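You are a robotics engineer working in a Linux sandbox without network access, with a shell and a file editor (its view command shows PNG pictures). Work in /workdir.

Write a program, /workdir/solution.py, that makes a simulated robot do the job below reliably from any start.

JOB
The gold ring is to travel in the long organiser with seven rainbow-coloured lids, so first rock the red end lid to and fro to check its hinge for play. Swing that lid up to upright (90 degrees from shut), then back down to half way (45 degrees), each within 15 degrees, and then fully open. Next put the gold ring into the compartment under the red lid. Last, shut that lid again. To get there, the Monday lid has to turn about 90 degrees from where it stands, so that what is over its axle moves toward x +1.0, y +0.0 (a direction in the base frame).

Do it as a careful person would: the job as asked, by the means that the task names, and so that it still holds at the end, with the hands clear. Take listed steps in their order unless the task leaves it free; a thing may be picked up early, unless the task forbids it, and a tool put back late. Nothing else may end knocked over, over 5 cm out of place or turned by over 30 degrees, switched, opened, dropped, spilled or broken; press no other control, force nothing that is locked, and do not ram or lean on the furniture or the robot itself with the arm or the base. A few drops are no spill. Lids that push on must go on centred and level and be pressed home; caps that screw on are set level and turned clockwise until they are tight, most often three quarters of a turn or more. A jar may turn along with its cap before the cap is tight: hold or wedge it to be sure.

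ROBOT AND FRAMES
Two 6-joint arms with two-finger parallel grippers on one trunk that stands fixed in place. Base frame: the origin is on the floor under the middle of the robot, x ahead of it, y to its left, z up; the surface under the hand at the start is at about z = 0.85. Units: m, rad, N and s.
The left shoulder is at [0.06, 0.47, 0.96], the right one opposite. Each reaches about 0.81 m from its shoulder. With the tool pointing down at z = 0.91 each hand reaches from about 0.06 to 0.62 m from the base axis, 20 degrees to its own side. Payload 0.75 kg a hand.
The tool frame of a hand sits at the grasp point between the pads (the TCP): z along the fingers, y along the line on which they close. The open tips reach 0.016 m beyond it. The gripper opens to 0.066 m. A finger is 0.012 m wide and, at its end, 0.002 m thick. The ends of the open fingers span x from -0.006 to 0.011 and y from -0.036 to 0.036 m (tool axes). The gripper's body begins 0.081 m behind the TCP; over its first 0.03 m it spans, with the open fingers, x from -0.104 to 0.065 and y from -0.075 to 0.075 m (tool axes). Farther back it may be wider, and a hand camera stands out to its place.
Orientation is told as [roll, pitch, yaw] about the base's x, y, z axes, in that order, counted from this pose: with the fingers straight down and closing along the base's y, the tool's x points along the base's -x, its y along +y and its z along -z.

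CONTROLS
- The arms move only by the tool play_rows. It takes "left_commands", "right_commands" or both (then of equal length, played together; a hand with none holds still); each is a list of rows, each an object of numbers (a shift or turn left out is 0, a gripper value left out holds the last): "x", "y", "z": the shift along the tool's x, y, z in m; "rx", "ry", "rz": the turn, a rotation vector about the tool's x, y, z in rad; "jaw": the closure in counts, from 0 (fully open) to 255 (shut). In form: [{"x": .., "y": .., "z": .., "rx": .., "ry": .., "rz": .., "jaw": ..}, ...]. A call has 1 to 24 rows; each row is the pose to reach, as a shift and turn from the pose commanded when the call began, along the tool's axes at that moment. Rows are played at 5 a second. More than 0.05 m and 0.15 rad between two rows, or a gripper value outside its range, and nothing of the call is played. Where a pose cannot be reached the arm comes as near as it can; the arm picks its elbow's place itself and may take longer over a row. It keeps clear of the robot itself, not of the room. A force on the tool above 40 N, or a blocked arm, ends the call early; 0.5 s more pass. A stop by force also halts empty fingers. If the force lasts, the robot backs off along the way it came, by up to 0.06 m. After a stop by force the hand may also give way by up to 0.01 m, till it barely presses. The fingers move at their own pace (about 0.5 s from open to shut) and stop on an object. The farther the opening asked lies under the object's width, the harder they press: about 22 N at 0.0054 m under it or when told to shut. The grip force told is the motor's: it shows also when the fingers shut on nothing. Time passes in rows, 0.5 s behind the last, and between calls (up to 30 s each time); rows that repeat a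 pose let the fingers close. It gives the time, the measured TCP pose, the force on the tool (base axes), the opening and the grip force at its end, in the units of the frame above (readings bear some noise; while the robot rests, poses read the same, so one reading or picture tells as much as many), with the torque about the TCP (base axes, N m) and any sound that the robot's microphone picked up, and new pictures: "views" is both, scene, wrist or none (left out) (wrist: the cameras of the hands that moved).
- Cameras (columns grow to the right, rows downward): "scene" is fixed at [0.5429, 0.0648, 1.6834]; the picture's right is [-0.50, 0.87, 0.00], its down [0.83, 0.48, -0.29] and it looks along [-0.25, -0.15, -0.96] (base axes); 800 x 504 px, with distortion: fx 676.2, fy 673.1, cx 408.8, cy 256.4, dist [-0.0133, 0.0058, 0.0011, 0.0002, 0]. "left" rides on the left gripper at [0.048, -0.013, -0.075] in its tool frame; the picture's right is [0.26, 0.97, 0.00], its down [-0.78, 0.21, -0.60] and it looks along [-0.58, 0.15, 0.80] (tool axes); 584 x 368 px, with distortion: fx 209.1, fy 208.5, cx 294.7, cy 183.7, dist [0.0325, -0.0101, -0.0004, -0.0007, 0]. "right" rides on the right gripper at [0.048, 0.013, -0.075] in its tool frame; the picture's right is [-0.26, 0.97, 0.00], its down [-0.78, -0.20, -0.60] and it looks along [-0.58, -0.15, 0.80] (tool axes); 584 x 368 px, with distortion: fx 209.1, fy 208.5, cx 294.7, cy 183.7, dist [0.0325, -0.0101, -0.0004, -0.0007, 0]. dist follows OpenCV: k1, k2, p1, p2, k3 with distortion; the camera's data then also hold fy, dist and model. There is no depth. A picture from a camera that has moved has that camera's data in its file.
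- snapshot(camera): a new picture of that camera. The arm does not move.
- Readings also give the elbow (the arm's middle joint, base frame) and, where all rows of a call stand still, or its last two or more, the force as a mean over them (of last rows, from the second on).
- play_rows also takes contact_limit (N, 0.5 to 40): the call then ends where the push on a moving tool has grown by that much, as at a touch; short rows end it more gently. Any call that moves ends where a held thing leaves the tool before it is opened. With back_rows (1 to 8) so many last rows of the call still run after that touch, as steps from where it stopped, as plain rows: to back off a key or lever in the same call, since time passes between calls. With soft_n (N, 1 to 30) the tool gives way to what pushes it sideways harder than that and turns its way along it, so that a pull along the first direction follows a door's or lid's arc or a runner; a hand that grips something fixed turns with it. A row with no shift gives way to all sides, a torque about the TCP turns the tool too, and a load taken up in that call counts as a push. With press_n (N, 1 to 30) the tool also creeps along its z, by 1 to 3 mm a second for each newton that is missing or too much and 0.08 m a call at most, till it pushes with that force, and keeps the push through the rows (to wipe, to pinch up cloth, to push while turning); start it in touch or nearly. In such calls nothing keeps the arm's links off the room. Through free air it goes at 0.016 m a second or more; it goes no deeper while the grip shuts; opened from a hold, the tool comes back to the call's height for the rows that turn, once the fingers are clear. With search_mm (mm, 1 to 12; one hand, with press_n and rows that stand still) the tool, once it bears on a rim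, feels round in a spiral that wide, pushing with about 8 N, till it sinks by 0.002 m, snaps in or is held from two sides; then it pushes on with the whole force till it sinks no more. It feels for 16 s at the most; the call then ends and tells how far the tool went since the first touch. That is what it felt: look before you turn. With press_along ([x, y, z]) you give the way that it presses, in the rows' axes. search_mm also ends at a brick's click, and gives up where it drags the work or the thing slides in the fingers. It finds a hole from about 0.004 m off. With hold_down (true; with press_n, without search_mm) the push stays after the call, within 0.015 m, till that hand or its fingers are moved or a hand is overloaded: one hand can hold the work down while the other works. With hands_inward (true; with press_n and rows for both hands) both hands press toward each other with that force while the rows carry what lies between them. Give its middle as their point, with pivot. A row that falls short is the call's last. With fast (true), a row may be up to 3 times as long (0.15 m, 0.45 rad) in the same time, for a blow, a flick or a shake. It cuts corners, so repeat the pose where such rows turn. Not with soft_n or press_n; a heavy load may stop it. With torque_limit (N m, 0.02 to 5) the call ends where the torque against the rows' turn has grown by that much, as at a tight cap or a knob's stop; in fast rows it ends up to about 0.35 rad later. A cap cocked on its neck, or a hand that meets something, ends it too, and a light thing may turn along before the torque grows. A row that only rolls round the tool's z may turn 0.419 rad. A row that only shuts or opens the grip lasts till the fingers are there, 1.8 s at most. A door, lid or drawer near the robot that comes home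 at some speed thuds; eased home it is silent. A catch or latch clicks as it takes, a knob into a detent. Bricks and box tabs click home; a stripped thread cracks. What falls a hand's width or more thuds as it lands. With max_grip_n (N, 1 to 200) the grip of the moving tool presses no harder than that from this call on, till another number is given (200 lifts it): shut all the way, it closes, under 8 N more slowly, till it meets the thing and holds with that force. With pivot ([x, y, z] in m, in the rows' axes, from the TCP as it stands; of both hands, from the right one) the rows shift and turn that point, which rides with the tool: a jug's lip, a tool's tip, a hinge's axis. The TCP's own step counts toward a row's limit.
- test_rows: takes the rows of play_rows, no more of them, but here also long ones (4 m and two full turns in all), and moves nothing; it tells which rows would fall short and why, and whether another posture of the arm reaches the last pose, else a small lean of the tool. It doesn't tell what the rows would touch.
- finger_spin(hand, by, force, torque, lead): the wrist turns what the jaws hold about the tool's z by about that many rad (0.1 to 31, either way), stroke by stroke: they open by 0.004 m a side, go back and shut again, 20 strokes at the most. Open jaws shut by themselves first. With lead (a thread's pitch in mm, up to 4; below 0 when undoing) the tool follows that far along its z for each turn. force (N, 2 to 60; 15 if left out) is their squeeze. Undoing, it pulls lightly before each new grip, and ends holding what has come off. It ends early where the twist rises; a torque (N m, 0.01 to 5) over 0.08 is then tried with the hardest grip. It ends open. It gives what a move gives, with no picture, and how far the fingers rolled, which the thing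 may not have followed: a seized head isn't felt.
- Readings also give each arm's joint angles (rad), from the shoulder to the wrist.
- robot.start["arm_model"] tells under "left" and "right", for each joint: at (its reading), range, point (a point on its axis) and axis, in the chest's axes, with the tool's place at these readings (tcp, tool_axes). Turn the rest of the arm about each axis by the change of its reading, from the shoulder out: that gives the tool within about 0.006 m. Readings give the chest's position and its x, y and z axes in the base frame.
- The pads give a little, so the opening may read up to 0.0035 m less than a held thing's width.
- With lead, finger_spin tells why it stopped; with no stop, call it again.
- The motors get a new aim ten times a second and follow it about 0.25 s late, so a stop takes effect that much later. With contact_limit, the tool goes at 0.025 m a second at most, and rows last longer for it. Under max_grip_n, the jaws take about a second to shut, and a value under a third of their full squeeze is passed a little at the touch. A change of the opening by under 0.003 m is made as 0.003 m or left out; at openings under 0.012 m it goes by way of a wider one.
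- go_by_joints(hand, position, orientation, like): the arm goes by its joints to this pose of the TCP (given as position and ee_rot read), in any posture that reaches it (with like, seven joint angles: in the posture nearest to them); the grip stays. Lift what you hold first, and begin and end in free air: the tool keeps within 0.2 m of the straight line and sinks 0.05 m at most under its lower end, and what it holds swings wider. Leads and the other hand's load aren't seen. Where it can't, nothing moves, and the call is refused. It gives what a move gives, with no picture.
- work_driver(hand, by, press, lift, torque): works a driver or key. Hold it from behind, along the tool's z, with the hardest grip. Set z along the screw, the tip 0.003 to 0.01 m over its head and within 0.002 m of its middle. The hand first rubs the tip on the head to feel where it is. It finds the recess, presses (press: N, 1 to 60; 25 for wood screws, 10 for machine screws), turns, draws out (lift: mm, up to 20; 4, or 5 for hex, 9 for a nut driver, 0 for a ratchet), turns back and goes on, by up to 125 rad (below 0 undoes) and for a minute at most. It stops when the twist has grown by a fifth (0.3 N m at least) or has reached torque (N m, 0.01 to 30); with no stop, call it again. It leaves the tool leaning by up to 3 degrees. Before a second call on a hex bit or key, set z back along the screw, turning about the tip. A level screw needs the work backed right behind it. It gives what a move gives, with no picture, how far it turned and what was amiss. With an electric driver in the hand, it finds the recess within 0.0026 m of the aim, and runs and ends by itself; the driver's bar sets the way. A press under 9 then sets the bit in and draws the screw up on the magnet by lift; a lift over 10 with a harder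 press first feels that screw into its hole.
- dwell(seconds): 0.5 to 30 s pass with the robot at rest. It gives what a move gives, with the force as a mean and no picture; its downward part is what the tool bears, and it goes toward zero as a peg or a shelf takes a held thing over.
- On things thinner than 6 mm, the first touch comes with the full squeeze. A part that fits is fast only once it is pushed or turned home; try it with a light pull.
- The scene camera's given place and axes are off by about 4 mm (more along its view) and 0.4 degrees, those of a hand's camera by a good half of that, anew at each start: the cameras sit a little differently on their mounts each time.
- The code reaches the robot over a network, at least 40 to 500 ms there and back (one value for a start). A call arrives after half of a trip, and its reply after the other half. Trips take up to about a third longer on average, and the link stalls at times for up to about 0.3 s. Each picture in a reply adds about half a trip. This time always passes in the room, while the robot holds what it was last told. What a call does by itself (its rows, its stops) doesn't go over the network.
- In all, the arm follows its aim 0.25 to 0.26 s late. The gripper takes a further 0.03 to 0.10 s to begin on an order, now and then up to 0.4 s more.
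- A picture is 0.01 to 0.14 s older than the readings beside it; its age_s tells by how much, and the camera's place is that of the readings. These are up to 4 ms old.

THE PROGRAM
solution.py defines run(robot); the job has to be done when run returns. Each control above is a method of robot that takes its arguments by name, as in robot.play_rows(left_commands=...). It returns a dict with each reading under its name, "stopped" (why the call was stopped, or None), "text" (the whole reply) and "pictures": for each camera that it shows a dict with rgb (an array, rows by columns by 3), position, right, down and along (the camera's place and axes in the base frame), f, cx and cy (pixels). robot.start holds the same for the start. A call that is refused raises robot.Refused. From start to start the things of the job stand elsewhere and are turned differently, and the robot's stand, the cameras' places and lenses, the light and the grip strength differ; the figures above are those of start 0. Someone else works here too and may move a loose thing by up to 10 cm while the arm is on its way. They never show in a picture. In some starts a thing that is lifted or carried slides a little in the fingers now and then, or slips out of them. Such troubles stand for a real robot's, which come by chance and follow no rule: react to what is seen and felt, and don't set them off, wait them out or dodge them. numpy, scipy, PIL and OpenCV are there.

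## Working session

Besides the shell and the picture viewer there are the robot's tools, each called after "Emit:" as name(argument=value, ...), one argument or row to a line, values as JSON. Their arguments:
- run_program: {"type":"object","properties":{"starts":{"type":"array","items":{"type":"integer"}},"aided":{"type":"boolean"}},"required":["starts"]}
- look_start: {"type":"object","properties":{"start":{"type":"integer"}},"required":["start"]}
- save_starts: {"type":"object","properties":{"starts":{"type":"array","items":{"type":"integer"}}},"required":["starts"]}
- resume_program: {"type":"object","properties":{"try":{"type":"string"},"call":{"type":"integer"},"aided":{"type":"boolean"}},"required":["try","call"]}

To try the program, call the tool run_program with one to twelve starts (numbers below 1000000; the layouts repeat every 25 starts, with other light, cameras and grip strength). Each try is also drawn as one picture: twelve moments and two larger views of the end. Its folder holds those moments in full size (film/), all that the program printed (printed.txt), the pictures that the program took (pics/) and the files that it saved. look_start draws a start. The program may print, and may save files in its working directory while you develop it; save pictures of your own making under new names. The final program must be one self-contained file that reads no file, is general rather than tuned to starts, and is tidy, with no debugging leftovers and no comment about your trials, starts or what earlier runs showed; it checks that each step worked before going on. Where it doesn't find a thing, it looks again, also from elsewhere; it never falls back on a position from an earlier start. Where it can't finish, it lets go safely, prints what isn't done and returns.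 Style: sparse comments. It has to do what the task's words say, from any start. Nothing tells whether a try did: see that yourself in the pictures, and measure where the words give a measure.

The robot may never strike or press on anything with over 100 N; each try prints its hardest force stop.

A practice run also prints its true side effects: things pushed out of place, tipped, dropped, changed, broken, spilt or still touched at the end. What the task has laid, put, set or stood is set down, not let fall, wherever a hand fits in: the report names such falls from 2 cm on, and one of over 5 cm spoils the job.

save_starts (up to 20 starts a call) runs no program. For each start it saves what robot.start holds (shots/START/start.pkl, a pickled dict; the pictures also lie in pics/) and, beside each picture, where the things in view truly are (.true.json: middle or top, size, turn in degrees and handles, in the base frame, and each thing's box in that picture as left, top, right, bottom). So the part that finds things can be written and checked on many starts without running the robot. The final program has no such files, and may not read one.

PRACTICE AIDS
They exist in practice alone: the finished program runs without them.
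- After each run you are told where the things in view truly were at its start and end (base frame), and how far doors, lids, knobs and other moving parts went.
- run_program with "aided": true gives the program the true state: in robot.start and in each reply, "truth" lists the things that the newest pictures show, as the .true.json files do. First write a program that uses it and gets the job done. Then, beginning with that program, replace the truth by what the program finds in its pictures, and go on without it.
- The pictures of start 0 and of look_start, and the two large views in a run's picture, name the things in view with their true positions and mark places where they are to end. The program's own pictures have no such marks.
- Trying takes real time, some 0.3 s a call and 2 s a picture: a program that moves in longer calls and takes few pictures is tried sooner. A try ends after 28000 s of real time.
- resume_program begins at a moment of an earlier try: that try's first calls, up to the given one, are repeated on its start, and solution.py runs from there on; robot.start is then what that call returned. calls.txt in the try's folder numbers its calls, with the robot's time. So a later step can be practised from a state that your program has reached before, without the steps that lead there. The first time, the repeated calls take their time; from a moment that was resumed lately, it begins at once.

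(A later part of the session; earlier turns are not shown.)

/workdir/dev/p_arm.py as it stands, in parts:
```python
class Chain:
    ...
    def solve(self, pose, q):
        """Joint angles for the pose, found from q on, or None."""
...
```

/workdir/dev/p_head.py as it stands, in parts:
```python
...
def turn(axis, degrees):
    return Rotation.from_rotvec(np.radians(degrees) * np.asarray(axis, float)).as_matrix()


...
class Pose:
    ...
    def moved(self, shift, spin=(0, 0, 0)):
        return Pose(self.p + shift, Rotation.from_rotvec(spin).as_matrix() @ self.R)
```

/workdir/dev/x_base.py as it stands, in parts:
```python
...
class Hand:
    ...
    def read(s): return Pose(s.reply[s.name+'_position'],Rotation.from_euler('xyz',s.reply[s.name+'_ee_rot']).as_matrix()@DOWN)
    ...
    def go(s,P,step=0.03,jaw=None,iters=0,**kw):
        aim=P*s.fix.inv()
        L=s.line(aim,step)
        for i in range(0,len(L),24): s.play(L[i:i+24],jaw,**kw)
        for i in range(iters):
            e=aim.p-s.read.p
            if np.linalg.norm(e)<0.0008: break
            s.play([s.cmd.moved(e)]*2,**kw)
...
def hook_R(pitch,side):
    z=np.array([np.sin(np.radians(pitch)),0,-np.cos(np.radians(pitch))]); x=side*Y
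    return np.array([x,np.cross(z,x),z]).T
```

Emit:
run_program(
  starts=[1,17,24,21],
  aided=true,
)

```text
start 1: the program ran to its end; ended at 50 s after 35 calls; force stops 0; side effects: pill box wed is still touched; picture: runs/009_start1/film.png
truly, at the start (base frame, m): Monday lid middle [0.477, -0.036, 0.876], turned to -0.0 degrees (shut 0.0, open 120.0); gold ring middle [0.454, 0.111, 0.853], turned 169.0 degrees; Monday compartment top [0.48, -0.036, 0.853], turned -90.0 degrees; Thursday lid middle [0.477, -0.14, 0.876], turned to -0.0 degrees (shut 0.0, open 120.0); Friday lid middle [0.477, -0.175, 0.876], turned to -0.0 degrees (shut 0.0, open 120.0); Wednesday lid middle [0.477, -0.105, 0.876], turned to -0.0 degrees (shut 0.0, open 120.0); Saturday lid middle [0.477, -0.209, 0.876], turned to -0.0 degrees (shut 0.0, open 120.0); Tuesday lid middle [0.477, -0.071, 0.876], turned to -0.0 degrees (shut 0.0, open 120.0); weekly pill organiser middle [0.48, -0.14, 0.862], turned -90.0 degrees; Sunday lid middle [0.477, -0.244, 0.876], turned to -0.0 degrees (shut 0.0, open 120.0); travel bottle cap middle [0.61, 0.18, 0.968], turned -80.0 degrees; mixing cup middle [0.6, 0.07, 0.885], turned -90.0 degrees; travel bottle middle [0.61, 0.18, 0.911], turned -80.0 degrees; sponge middle [0.62, -0.36, 0.866]; vitamin caplet middle [0.693, -0.095, 0.857], turned -90.0 degrees; vitamin caplet middle [0.693, -0.07, 0.857], turned -90.0 degrees
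truly, at the end (base frame, m): Monday lid middle [0.501, -0.025, 0.896], turned to 50.8 degrees (shut 0.0, open 120.0); gold ring middle [0.454, 0.111, 0.853], turned 169.0 degrees; Monday compartment top [0.493, -0.025, 0.853], turned -91.0 degrees; Wednesday lid middle [0.488, -0.094, 0.876], turned to -0.0 degrees (shut 0.0, open 120.0); Thursday lid middle [0.487, -0.128, 0.876], turned to -0.0 degrees (shut 0.0, open 120.0); weekly pill organiser middle [0.491, -0.128, 0.862], turned -91.0 degrees; Tuesday lid middle [0.489, -0.059, 0.876], turned to -0.0 degrees (shut 0.0, open 120.0); Friday lid middle [0.486, -0.163, 0.876], turned to -0.0 degrees (shut 0.0, open 120.0); Saturday lid middle [0.486, -0.197, 0.876], turned to -0.0 degrees (shut 0.0, open 120.0); Sunday lid middle [0.485, -0.232, 0.876], turned to -0.0 degrees (shut 0.0, open 120.0); mixing cup middle [0.6, 0.07, 0.885], turned -90.0 degrees; vitamin caplet middle [0.693, -0.095, 0.857], turned -90.0 degrees; vitamin caplet middle [0.693, -0.07, 0.857], turned -90.0 degrees; vitamin caplet middle [0.693, -0.045, 0.857], turned -90.0 degrees; tablet dish middle [0.705, -0.07, 0.855], turned -90.0 degrees; calcium caplet middle [0.717, -0.095, 0.857], turned -90.0 degrees
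truly, parts that move: Monday lid turns from 0 (shut) to 120 (open) degrees: -0 at the start, -0 to 50.8 on the way, 50.8 at the end; Thursday lid turns from 0 (shut) to 120 (open) degrees: -0 at the start, -0 to -0 on the way, -0 at the end; Friday lid turns from 0 (shut) to 120 (open) degrees: -0 at the start, -0 to -0 on the way, -0 at the end; Wednesday lid turns from 0 (shut) to 120 (open) degrees: -0 at the start, -0 to -0 on the way, -0 at the end; Saturday lid turns from 0 (shut) to 120 (open) degrees: -0 at the start, -0 to -0 on the way, -0 at the end; Tuesday lid turns from 0 (shut) to 120 (open) degrees: -0 at the start, -0 to -0 on the way, -0 at the end; Sunday lid turns from 0 (shut) to 120 (open) degrees: -0 at the start, -0 to -0 on the way, -0 at the end
mount [-0.6186 -0.3243  1.3009]
mount [-3.7382  2.9287 -1.5552]
  look: tcp in box [-44.9425 -77.2991  58.0643] true-read [-5.   1.2 -9.7] [-4.4 -3.5  4.1] ang 0.4 good 0.85 truth (-0.0, [0.503, -0.036, 0.874], (-90.0, 0)) F [-11.4, -7.2, 1.4]
  look: tcp in box [-100.6443  -20.3041   88.847 ] true-read [-16.6 -14.3   1.2] [ 1.8 -1.2 -1.9] ang 0.3 good 0.7 truth (-0.0, [0.511, -0.028, 0.874], (-90.0, 0)) F [-6.7, 15.2, 1.8]
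  look: tcp in box [-63.0995  -5.738   31.857 ] true-read [-18.  -12.4   0.1] [ 1.6 -0.4 -1.6] ang 0.2 good 0.55 truth (-0.0, [0.512, -0.027, 0.874], (-91.0, 0)) F [1.8, -4.9, 3.8]
  look: tcp in box [-50.7098  -9.4112  27.9559] true-read [-20.6 -12.4   2.6] [ 2.2  0.9 -0.9] ang 0.4 good 0.61 truth (-0.0, [0.514, -0.026, 0.874], (-91.0, 0)) F [-2.3, -2.9, 1.5]
[(np.float64(-0.7), -1.2), (np.float64(-1.2), -2.3), (np.float64(-1.0), -4.6), (np.float64(-0.3), -6.9), (np.float64(0.5), -8.3), (np.float64(2.1), -8.3), (np.float64(5.2), -7.2), (np.float64(3.0), -9.4), (np.float64(0.5), -10.2), (np.float64(0.4), -12.7), (np.float64(0.0), -14.4), (np.float64(0.3), -15.0), (np.float64(0.1), -17.4), (np.float64(0.2), -18.4), (np.float64(26.8), -6.3)]
  look: tcp in box [-43.7215  -4.5875  66.9472] true-read [-21.1 -14.4   5.6] [ 1.6 -0.7 -0.8] ang 52.2 good 0.7 truth (50.8, [0.517, -0.025, 0.875], (-91.0, 0)) F [0.4, 1.1, -6.3]

start 17: the program ran to its end; ended at 40 s after 36 calls; force stops 0; side effects: pill box wed is still touched; picture: runs/009_start17/film.png
truly, at the start (base frame, m): Monday lid middle [0.527, 0.014, 0.876], turned to -0.0 degrees (shut 0.0, open 120.0); gold ring middle [0.523, 0.136, 0.853], turned -21.0 degrees; Monday compartment top [0.53, 0.014, 0.853], turned -90.0 degrees; Thursday lid middle [0.527, -0.09, 0.876], turned to -0.0 degrees (shut 0.0, open 120.0); Wednesday lid middle [0.527, -0.056, 0.876], turned to -0.0 degrees (shut 0.0, open 120.0); Friday lid middle [0.527, -0.125, 0.876], turned to -0.0 degrees (shut 0.0, open 120.0); Tuesday lid middle [0.527, -0.021, 0.876], turned to -0.0 degrees (shut 0.0, open 120.0); Saturday lid middle [0.527, -0.159, 0.876], turned to -0.0 degrees (shut 0.0, open 120.0);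 weekly pill organiser middle [0.53, -0.09, 0.862], turned -90.0 degrees; Sunday lid middle [0.527, -0.194, 0.876], turned to -0.0 degrees (shut 0.0, open 120.0); travel bottle cap middle [0.66, 0.23, 0.968], turned -80.0 degrees; mixing cup middle [0.65, 0.12, 0.885], turned -90.0 degrees; travel bottle middle [0.66, 0.23, 0.911], turned -80.0 degrees; measuring jug middle [0.68, 0.38, 0.922], turned 110.0 degrees
truly, at the end (base frame, m): Monday lid middle [0.552, 0.024, 0.895], turned to 47.1 degrees (shut 0.0, open 120.0); gold ring middle [0.523, 0.136, 0.853], turned -21.0 degrees; Monday compartment top [0.546, 0.024, 0.853], turned -92.0 degrees; Wednesday lid middle [0.54, -0.045, 0.876], turned to -0.0 degrees (shut 0.0, open 120.0); Thursday lid middle [0.539, -0.079, 0.876], turned to -0.0 degrees (shut 0.0, open 120.0); weekly pill organiser middle [0.542, -0.079, 0.862], turned -92.0 degrees; Tuesday lid middle [0.541, -0.01, 0.876], turned to -0.0 degrees (shut 0.0, open 120.0); Friday lid middle [0.538, -0.114, 0.876], turned to -0.0 degrees (shut 0.0, open 120.0); Saturday lid middle [0.537, -0.148, 0.876], turned to -0.0 degrees (shut 0.0, open 120.0); Sunday lid middle [0.535, -0.183, 0.876], turned to -0.0 degrees (shut 0.0, open 120.0); mixing cup middle [0.65, 0.12, 0.885], turned -90.0 degrees; vitamin caplet middle [0.743, -0.045, 0.857], turned -90.0 degrees; vitamin caplet middle [0.743, -0.02, 0.857], turned -90.0 degrees; vitamin caplet middle [0.743, 0.005, 0.857], turned -90.0 degrees; tablet dish middle [0.755, -0.02, 0.855], turned -90.0 degrees; calcium caplet middle [0.767, -0.045, 0.857], turned -90.0 degrees
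truly, parts that move: Monday lid turns from 0 (shut) to 120 (open) degrees: -0 at the start, -0 to 47.1 on the way, 47.1 at the end; Thursday lid turns from 0 (shut) to 120 (open) degrees: -0 at the start, -0 to -0 on the way, -0 at the end; Wednesday lid turns from 0 (shut) to 120 (open) degrees: -0 at the start, -0 to -0 on the way, -0 at the end; Friday lid turns from 0 (shut) to 120 (open) degrees: -0 at the start, -0 to -0 on the way, -0 at the end; Tuesday lid turns from 0 (shut) to 120 (open) degrees: -0 at the start, -0 to -0 on the way, -0 at the end; Saturday lid turns from 0 (shut) to 120 (open) degrees: -0 at the start, -0 to -0 on the way, -0 at the end; Sunday lid turns from 0 (shut) to 120 (open) degrees: -0 at the start, -0 to -0 on the way, -0 at the end
mount [ 3.0559 -0.5172  0.5128]
mount [-1.2274  0.5964  2.383 ]
  look: tcp in box [-38.4425 -79.888   71.5685] true-read [ 1.9 -1.1  5.6] [ 1.9  1.2 -0.6] ang 0.5 good 0.87 truth (-0.0, [0.554, 0.014, 0.874], (-90.0, 0)) F [-18.9, -12.4, -1.7]
  look: tcp in box [-83.0055  -4.0476  93.8027] true-read [-2.1  2.7  3.9] [-1.5  2.4  4.9] ang 1.1 good 0.71 truth (-0.0, [0.563, 0.023, 0.874], (-91.0, 0)) F [-5.5, 6.8, 2.1]
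  look failed (-0.0, [0.564, 0.024, 0.874], (-91.0, 0))
  look: tcp in box [-51.2752  -9.9111  28.3341] true-read [-4.1  4.   3.6] [-1.8  2.4  6. ] ang 0.7 good 0.63 truth (-0.0, [0.566, 0.024, 0.874], (-91.0, 0)) F [-5.2, -2.8, 4.8]
[(np.float64(-2.4), 1.2), (np.float64(-0.9), 0.2), (np.float64(-1.3), -1.7), (np.float64(-0.9), -4.4), (np.float64(-0.2), -5.1), (np.float64(0.5), -6.5), (np.float64(1.7), -8.6), (np.float64(3.8), -8.0), (np.float64(3.9), -7.8), (np.float64(2.4), -7.3), (np.float64(1.4), -10.7), (np.float64(0.4), -10.8), (np.float64(0.4), -12.6), (np.float64(0.5), -13.5), (np.float64(19.4), -8.0)]
  look: tcp in box [-42.7315   1.7853  55.6398] true-read [-7.4  3.6  2.2] [-2.4  1.3  6.2] ang 47.9 good 0.65 truth (47.1, [0.569, 0.024, 0.875], (-92.0, 0)) F [0.5, 0.4, -8.0]

start 24: the program ran to its end; ended at 35 s after 35 calls; force stops 0; side effects: pill box wed is still touched; picture: runs/009_start24/film.png
truly, at the start (base frame, m): Monday lid middle [0.527, -0.086, 0.876], turned to -0.0 degrees (shut 0.0, open 120.0); gold ring middle [0.449, -0.098, 0.853], turned -45.0 degrees; Monday compartment top [0.53, -0.086, 0.853], turned -90.0 degrees; Wednesday lid middle [0.527, -0.156, 0.876], turned to -0.0 degrees (shut 0.0, open 120.0); Thursday lid middle [0.527, -0.19, 0.876], turned to -0.0 degrees (shut 0.0, open 120.0); Tuesday lid middle [0.527, -0.121, 0.876], turned to -0.0 degrees (shut 0.0, open 120.0); Friday lid middle [0.527, -0.225, 0.876], turned to -0.0 degrees (shut 0.0, open 120.0); Saturday lid middle [0.527, -0.259, 0.876], turned to -0.0 degrees (shut 0.0, open 120.0); weekly pill organiser middle [0.53, -0.19, 0.862], turned -90.0 degrees; Sunday lid middle [0.527, -0.294, 0.876], turned to -0.0 degrees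 (shut 0.0, open 120.0); travel bottle cap middle [0.66, 0.13, 0.968], turned -80.0 degrees; mixing cup middle [0.65, 0.02, 0.885], turned -90.0 degrees; travel bottle middle [0.66, 0.13, 0.911], turned -80.0 degrees
truly, at the end (base frame, m): Monday lid middle [0.549, -0.077, 0.894], turned to 44.0 degrees (shut 0.0, open 120.0); gold ring middle [0.449, -0.098, 0.853], turned -45.0 degrees; Monday compartment top [0.544, -0.077, 0.853], turned -91.0 degrees; Wednesday lid middle [0.539, -0.146, 0.876], turned to -0.0 degrees (shut 0.0, open 120.0); Thursday lid middle [0.538, -0.181, 0.876], turned to -0.0 degrees (shut 0.0, open 120.0); weekly pill organiser middle [0.542, -0.181, 0.862], turned -91.0 degrees; Tuesday lid middle [0.54, -0.111, 0.876], turned to -0.0 degrees (shut 0.0, open 120.0); Friday lid middle [0.537, -0.215, 0.876], turned to -0.0 degrees (shut 0.0, open 120.0); Saturday lid middle [0.537, -0.25, 0.876], turned to -0.0 degrees (shut 0.0, open 120.0); Sunday lid middle [0.536, -0.284, 0.876], turned to -0.0 degrees (shut 0.0, open 120.0); mixing cup middle [0.65, 0.02, 0.885], turned -90.0 degrees; vitamin caplet middle [0.743, -0.145, 0.857], turned -90.0 degrees; vitamin caplet middle [0.743, -0.12, 0.857], turned -90.0 degrees; vitamin caplet middle [0.743, -0.095, 0.857], turned -90.0 degrees; tablet dish middle [0.755, -0.12, 0.855], turned -90.0 degrees; calcium caplet middle [0.767, -0.145, 0.857], turned -90.0 degrees
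truly, parts that move: Monday lid turns from 0 (shut) to 120 (open) degrees: -0 at the start, -0 to 44 on the way, 44 at the end; Wednesday lid turns from 0 (shut) to 120 (open) degrees: -0 at the start, -0 to -0 on the way, -0 at the end; Thursday lid turns from 0 (shut) to 120 (open) degrees: -0 at the start, -0 to -0 on the way, -0 at the end; Tuesday lid turns from 0 (shut) to 120 (open) degrees: -0 at the start, -0 to -0 on the way, -0 at the end; Friday lid turns from 0 (shut) to 120 (open) degrees: -0 at the start, -0 to -0 on the way, -0 at the end; Saturday lid turns from 0 (shut) to 120 (open) degrees: -0 at the start, -0 to -0 on the way, -0 at the end; Sunday lid turns from 0 (shut) to 120 (open) degrees: -0 at the start, -0 to -0 on the way, -0 at the end
mount [-2.1495 -2.9772 -1.8397]
mount [ 0.6438 -0.7436 -0.6263]
  look: tcp in box [-41.6685 -78.9703  64.2069] true-read [-1.  -0.3 -0.2] [-0.6  1.5 -0.8] ang 0.4 good 0.89 truth (-0.0, [0.553, -0.086, 0.874], (-90.0, 0)) F [-15.9, -7.0, -0.2]
  look: tcp in box [-93.5182 -18.1848  97.7483] true-read [-11.3 -10.9   7.9] [ 5.7 -3.4 -1.2] ang 0.3 good 0.74 truth (-0.0, [0.562, -0.079, 0.874], (-91.0, 0)) F [-8.9, 17.7, 1.1]
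  look: tcp in box [-64.4417  -8.1079  27.4332] true-read [-12.6 -10.7   5.9] [ 5.5 -3.2 -1.6] ang 0.4 good 0.59 truth (-0.0, [0.563, -0.079, 0.874], (-91.0, 0)) F [5.0, -10.5, 2.1]
  look: tcp in box [-51.0489  -8.5988  23.993 ] true-read [-15.  -10.8   6.8] [ 6.4 -2.3 -0.7] ang 0.6 good 0.6 truth (-0.0, [0.565, -0.078, 0.874], (-91.0, 0)) F [4.5, -13.5, 2.2]
[(np.float64(-0.7), -0.6), (np.float64(-0.9), -2.9), (np.float64(1.2), -2.4), (np.float64(0.1), -4.9), (np.float64(1.4), -5.3), (np.float64(-0.1), -6.7), (np.float64(3.6), -6.7), (np.float64(-0.1), -8.4), (np.float64(6.3), -7.8), (np.float64(1.6), -7.9), (np.float64(0.6), -9.6), (np.float64(0.1), -10.8), (np.float64(4.7), -8.7), (np.float64(8.3), -9.0)]
  look: tcp in box [-43.2141  -3.6919  47.965 ] true-read [-14.8 -11.1   4.7] [ 5.6 -3.3 -1. ] ang 44.8 good 0.61 truth (44.0, [0.567, -0.077, 0.874], (-91.0, 0)) F [-0.1, 0.7, -9.0]

start 21: the program ran to its end; ended at 35 s after 36 calls; force stops 0; side effects: pill box wed is still touched; picture: runs/009_start21/film.png
truly, at the start (base frame, m): Monday lid middle [0.427, -0.086, 0.876], turned to -0.0 degrees (shut 0.0, open 120.0); gold ring middle [0.319, -0.088, 0.853], turned -134.0 degrees; Monday compartment top [0.43, -0.086, 0.853], turned -90.0 degrees; Saturday lid middle [0.427, -0.259, 0.876], turned to -0.0 degrees (shut 0.0, open 120.0); Friday lid middle [0.427, -0.225, 0.876], turned to -0.0 degrees (shut 0.0, open 120.0); Sunday lid middle [0.427, -0.294, 0.876], turned to -0.0 degrees (shut 0.0, open 120.0); Thursday lid middle [0.427, -0.19, 0.876], turned to -0.0 degrees (shut 0.0, open 120.0); Wednesday lid middle [0.427, -0.156, 0.876], turned to -0.0 degrees (shut 0.0, open 120.0); weekly pill organiser middle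 [0.43, -0.19, 0.862], turned -90.0 degrees; Tuesday lid middle [0.427, -0.121, 0.876], turned to -0.0 degrees (shut 0.0, open 120.0); travel bottle cap middle [0.56, 0.13, 0.968], turned -80.0 degrees; travel bottle middle [0.56, 0.13, 0.911], turned -80.0 degrees; mixing cup middle [0.55, 0.02, 0.885], turned -90.0 degrees; sponge middle [0.57, -0.41, 0.866]; hand wash bottle pump middle [0.665, 0.03, 1.009], slid to -0.0 (shut 0.0, open 0.012); measuring jug middle [0.58, 0.28, 0.922], turned 110.0 degrees
truly, at the end (base frame, m): Monday lid middle [0.445, -0.078, 0.892], turned to 38.0 degrees (shut 0.0, open 120.0); gold ring middle [0.319, -0.088, 0.853], turned -134.0 degrees; Monday compartment top [0.442, -0.078, 0.853], turned -91.0 degrees; Wednesday lid middle [0.437, -0.147, 0.876], turned to -0.0 degrees (shut 0.0, open 120.0); Thursday lid middle [0.436, -0.181, 0.876], turned to -0.0 degrees (shut 0.0, open 120.0); weekly pill organiser middle [0.44, -0.182, 0.862], turned -91.0 degrees; Tuesday lid middle [0.438, -0.112, 0.876], turned to -0.0 degrees (shut 0.0, open 120.0); Friday lid middle [0.436, -0.216, 0.876], turned to -0.0 degrees (shut 0.0, open 120.0); Saturday lid middle [0.435, -0.251, 0.876], turned to -0.0 degrees (shut 0.0, open 120.0); Sunday lid middle [0.434, -0.285, 0.876], turned to -0.0 degrees (shut 0.0, open 120.0); mixing cup middle [0.55, 0.02, 0.885], turned -90.0 degrees; vitamin caplet middle [0.643, -0.145, 0.857], turned -90.0 degrees; vitamin caplet middle [0.643, -0.12, 0.857], turned -90.0 degrees; vitamin caplet middle [0.643, -0.095, 0.857], turned -90.0 degrees; tablet dish middle [0.655, -0.12, 0.855], turned -90.0 degrees; calcium caplet middle [0.667, -0.145, 0.857], turned -90.0 degrees
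truly, parts that move: Monday lid turns from 0 (shut) to 120 (open) degrees: -0 at the start, -0 to 38 on the way, 38 at the end; Saturday lid turns from 0 (shut) to 120 (open) degrees: -0 at the start, -0 to -0 on the way, -0 at the end; Friday lid turns from 0 (shut) to 120 (open) degrees: -0 at the start, -0 to -0 on the way, -0 at the end; Sunday lid turns from 0 (shut) to 120 (open) degrees: -0 at the start, -0 to -0 on the way, -0 at the end; Thursday lid turns from 0 (shut) to 120 (open) degrees: -0 at the start, -0 to -0 on the way, -0 at the end; Wednesday lid turns from 0 (shut) to 120 (open) degrees: -0 at the start, -0 to -0 on the way, -0 at the end; Tuesday lid turns from 0 (shut) to 120 (open) degrees: -0 at the start, -0 to -0 on the way, -0 at the end; hand wash bottle pump slides from 0 (shut) to 12 (open) mm: -0 at the start, -0 to -0 on the way, -0 at the end
mount [-3.6011  2.185   3.5198]
mount None
  look: tcp in box [-31.8397 -74.8428  71.2828] true-read [1.7 3.1 4.6] [ 1.7 -1.4 -2. ] ang -0.8 good 0.85 truth (-0.0, [0.453, -0.086, 0.874], (-90.0, 0)) F [0.2, 0.4, 6.2]
  look: tcp in box [-86.661   -6.147   92.0521] true-read [-1.8 -0.6  2.2] [ 1.4 -0.5  1.9] ang 1.0 good 0.72 truth (-0.0, [0.461, -0.08, 0.874], (-91.0, 0)) F [-5.9, 19.9, 1.1]
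  look: tcp in box [-61.3969  -7.1234  34.541 ] true-read [-2.5 -0.2  2.5] [ 1.1 -0.6  2.2] ang 0.4 good 0.57 truth (-0.0, [0.462, -0.079, 0.874], (-91.0, 0)) F [1.7, -5.1, 4.0]
  look failed (-0.0, [0.463, -0.079, 0.874], (-91.0, 0))
[(np.float64(-0.3), 0.0), (np.float64(-0.9), -2.7), (np.float64(-1.0), -4.1), (np.float64(-0.9), -6.4), (np.float64(-0.2), -8.5), (np.float64(1.3), -8.9), (np.float64(4.4), -9.2), (np.float64(4.7), -9.7), (np.float64(2.0), -9.0), (np.float64(2.0), -9.4), (np.float64(0.4), -12.0), (np.float64(0.6), -13.6), (np.float64(0.2), -15.3), (np.float64(0.0), -16.6), (np.float64(20.5), -7.6)]
  look: tcp in box [-44.1116  -1.2344  56.3739] true-read [-5.9  0.9  1.7] [ 0.7 -0.8  2.5] ang 38.3 good 0.69 truth (38.0, [0.465, -0.078, 0.874], (-91.0, 0)) F [0.6, -1.0, -7.6]
```

```bash
cd /workdir/dev; cat > e7.py <<'EOF'
def run(robot):
    L=Hand(robot,'left')
    R=turn(Z,-15)@hook_R(63,1)
    P=Pose([0.46,-0.04,0.97],R)
    L.go(P.moved([0,0,0.04]))
    def watch(name,n=5):
        qc=L.chain.solve(L.cmd,L.q); t0=L.reply['time_s']
        print(name)
        for i in range(n):
            print('  t %.1f'%(L.reply['time_s']-t0),'read-cmd',np.round((L.read.p-L.cmd.p)*1e3,1),'cmd-q',np.round((qc-L.q)*1e3).astype(int),L.reply['left_force'][2])
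            if i<n-1: L.reply=robot.dwell(seconds=[0.5,1,3,8][i])
    L.go(P); watch('down fast')
    L.go(P.moved([0,0,0.04])); watch('up fast')
    L.go(P,step=0.003); watch('down slow')
    L.go(P.moved([0,0,0.04]),step=0.003); watch('up slow',3)
    L.go(P.moved([0.03,0,0.04])); watch('+x',4)
    L.go(P.moved([0.0,0,0.04])); watch('-x',4)
EOF
cat p_head.py p_vision.py p_arm.py x_base.py e7.py > ../solution.py
```

```text
(no output)
```

Emit:
run_program(
  starts=[0],
)

```text
start 0: the program ran to its end; ended at 77 s after 27 calls; force stops 0; side effects: none; picture: runs/010_start0/film.png
truly, at the start (base frame, m): Monday lid middle [0.477, -0.036, 0.876], turned to -0.0 degrees (shut 0.0, open 120.0); gold ring middle [0.465, 0.117, 0.853], turned 36.0 degrees; Monday compartment top [0.48, -0.036, 0.853], turned -90.0 degrees; Wednesday lid middle [0.477, -0.105, 0.876], turned to -0.0 degrees (shut 0.0, open 120.0); Tuesday lid middle [0.477, -0.071, 0.876], turned to -0.0 degrees (shut 0.0, open 120.0); Thursday lid middle [0.477, -0.14, 0.876], turned to -0.0 degrees (shut 0.0, open 120.0); Friday lid middle [0.477, -0.175, 0.876], turned to -0.0 degrees (shut 0.0, open 120.0); weekly pill organiser middle [0.48, -0.14, 0.862], turned -90.0 degrees; Saturday lid middle [0.477, -0.209, 0.876], turned to -0.0 degrees (shut 0.0, open 120.0); Sunday lid middle [0.477, -0.244, 0.876], turned to -0.0 degrees (shut 0.0, open 120.0); travel bottle cap middle [0.61, 0.18, 0.968], turned -80.0 degrees; mixing cup middle [0.6, 0.07, 0.885], turned -90.0 degrees; travel bottle middle [0.61, 0.18, 0.911], turned -80.0 degrees; hand wash bottle pump middle [0.715, 0.08, 1.009], slid to -0.0 (shut 0.0, open 0.012)
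truly, at the end (base frame, m): Monday lid middle [0.477, -0.036, 0.876], turned to -0.0 degrees (shut 0.0, open 120.0); gold ring middle [0.465, 0.117, 0.853], turned 36.0 degrees; Monday compartment top [0.48, -0.036, 0.853], turned -90.0 degrees; Tuesday lid middle [0.477, -0.071, 0.876], turned to -0.0 degrees (shut 0.0, open 120.0); Wednesday lid middle [0.477, -0.105, 0.876], turned to -0.0 degrees (shut 0.0, open 120.0); travel bottle cap middle [0.61, 0.18, 0.968], turned -80.0 degrees; Thursday lid middle [0.477, -0.14, 0.876], turned to -0.0 degrees (shut 0.0, open 120.0); Friday lid middle [0.477, -0.175, 0.876], turned to -0.0 degrees (shut 0.0, open 120.0); weekly pill organiser middle [0.48, -0.14, 0.862], turned -90.0 degrees; Saturday lid middle [0.477, -0.209, 0.876], turned to -0.0 degrees (shut 0.0, open 120.0); mixing cup middle [0.6, 0.07, 0.885], turned -90.0 degrees; Sunday lid middle [0.477, -0.244, 0.876], turned to -0.0 degrees (shut 0.0, open 120.0); travel bottle middle [0.61, 0.18, 0.911], turned -80.0 degrees; hand wash bottle pump middle [0.715, 0.08, 1.009], slid to -0.0 (shut 0.0, open 0.012); hand wash bottle middle [0.72, 0.08, 0.917], turned -90.0 degrees; lavender oil bottle cap middle [0.73, 0.18, 0.963], turned -90.0 degrees
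truly, parts that move: Monday lid turns from 0 (shut) to 120 (open) degrees: -0 at the start, -0 to -0 on the way, -0 at the end; Wednesday lid turns from 0 (shut) to 120 (open) degrees: -0 at the start, -0 to -0 on the way, -0 at the end; Tuesday lid turns from 0 (shut) to 120 (open) degrees: -0 at the start, -0 to -0 on the way, -0 at the end; Thursday lid turns from 0 (shut) to 120 (open) degrees: -0 at the start, -0 to -0 on the way, -0 at the end; Friday lid turns from 0 (shut) to 120 (open) degrees: -0 at the start, -0 to -0 on the way, -0 at the end; Saturday lid turns from 0 (shut) to 120 (open) degrees: -0 at the start, -0 to -0 on the way, -0 at the end; Sunday lid turns from 0 (shut) to 120 (open) degrees: -0 at the start, -0 to -0 on the way, -0 at the end; hand wash bottle pump slides from 0 (shut) to 12 (open) mm: -0 at the start, -0 to -0 on the way, -0 at the end
['the left wrist leant on something, up to 5 N']
['the left wrist leant on something, up to 6 N']
down fast
  t 0.0 read-cmd [-110.8   82.4   94.4] cmd-q [ -43  121  399 -741 -919 -430] -7.0
  t 1.3 read-cmd [-110.6   82.2   94.4] cmd-q [ -43  119  401 -741 -919 -430] -6.8
  t 3.0 read-cmd [-110.6   81.9   94.3] cmd-q [ -43  119  403 -741 -919 -430] -5.8
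  t 6.8 read-cmd [-110.4   81.5   94.4] cmd-q [ -43  118  404 -741 -917 -430] -3.9
  t 15.6 read-cmd [-109.8   81.    94.6] cmd-q [ -41  116  406 -739 -916 -430] -0.8
['the left wrist leant on something, up to 6 N']
up fast
  t 0.0 read-cmd [-100.2   95.9   61.3] cmd-q [ -12   94  335 -647 -893 -505] 5.9
  t 1.3 read-cmd [-100.3   96.2   61.8] cmd-q [ -12   96  334 -647 -893 -505] 7.0
  t 3.0 read-cmd [-100.3   96.6   62. ] cmd-q [ -12   97  332 -647 -893 -505] 6.7
  t 6.8 read-cmd [-100.5   97.1   62.6] cmd-q [ -12   99  330 -647 -895 -505] 4.1
  t 15.6 read-cmd [-100.7   98.1   64.5] cmd-q [ -12  103  328 -647 -895 -505] 2.9
['the left wrist leant on something, up to 5 N']
down slow
  t 0.0 read-cmd [-112.    82.1   96.4] cmd-q [ -45  130  390 -739 -910 -427] -4.0
  t 1.3 read-cmd [-111.8   82.    96.3] cmd-q [ -45  128  392 -739 -910 -427] -2.5
  t 3.0 read-cmd [-111.6   81.8   96.2] cmd-q [ -45  128  392 -739 -910 -427] -2.3
  t 6.8 read-cmd [-111.4   81.4   96.1] cmd-q [ -45  126  394 -739 -909 -427] -1.5
  t 15.5 read-cmd [-110.8   81.    95.3] cmd-q [ -45  125  394 -739 -907 -427] 1.4
['the left wrist leant on something, up to 5 N']
up slow
  t 0.0 read-cmd [-101.4   95.8   63.3] cmd-q [ -15   99  332 -647 -893 -504] 5.3
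  t 1.3 read-cmd [-101.3   96.3   63.6] cmd-q [ -13   99  332 -647 -893 -504] 3.4
  t 3.0 read-cmd [-101.3   96.6   64. ] cmd-q [ -13  101  330 -647 -893 -504] 2.9
+x
  t 0.0 read-cmd [-119.1  116.7   45.4] cmd-q [ -24  223   57 -608 -812 -598] 6.9
  t 1.2 read-cmd [-118.9  117.3   45.1] cmd-q [ -23  227   52 -610 -808 -598] 7.1
  t 3.0 read-cmd [-118.9  117.5   45.3] cmd-q [ -23  228   50 -610 -808 -598] 6.7
  t 6.7 read-cmd [-118.9  117.8   45.9] cmd-q [ -23  230   49 -610 -808 -598] 4.6
-x
  t 0.0 read-cmd [-102.8  103.6   80.4] cmd-q [ -10  145  313 -651 -890 -505] -12.8
  t 1.3 read-cmd [-102.6  103.1   80.8] cmd-q [ -10  141  320 -651 -893 -504] -10.8
  t 3.0 read-cmd [-102.6  103.    80.8] cmd-q [ -10  141  322 -651 -893 -504] -7.8
  t 6.8 read-cmd [-102.7  102.8   80.9] cmd-q [ -10  139  323 -651 -895 -504] -5.1
```

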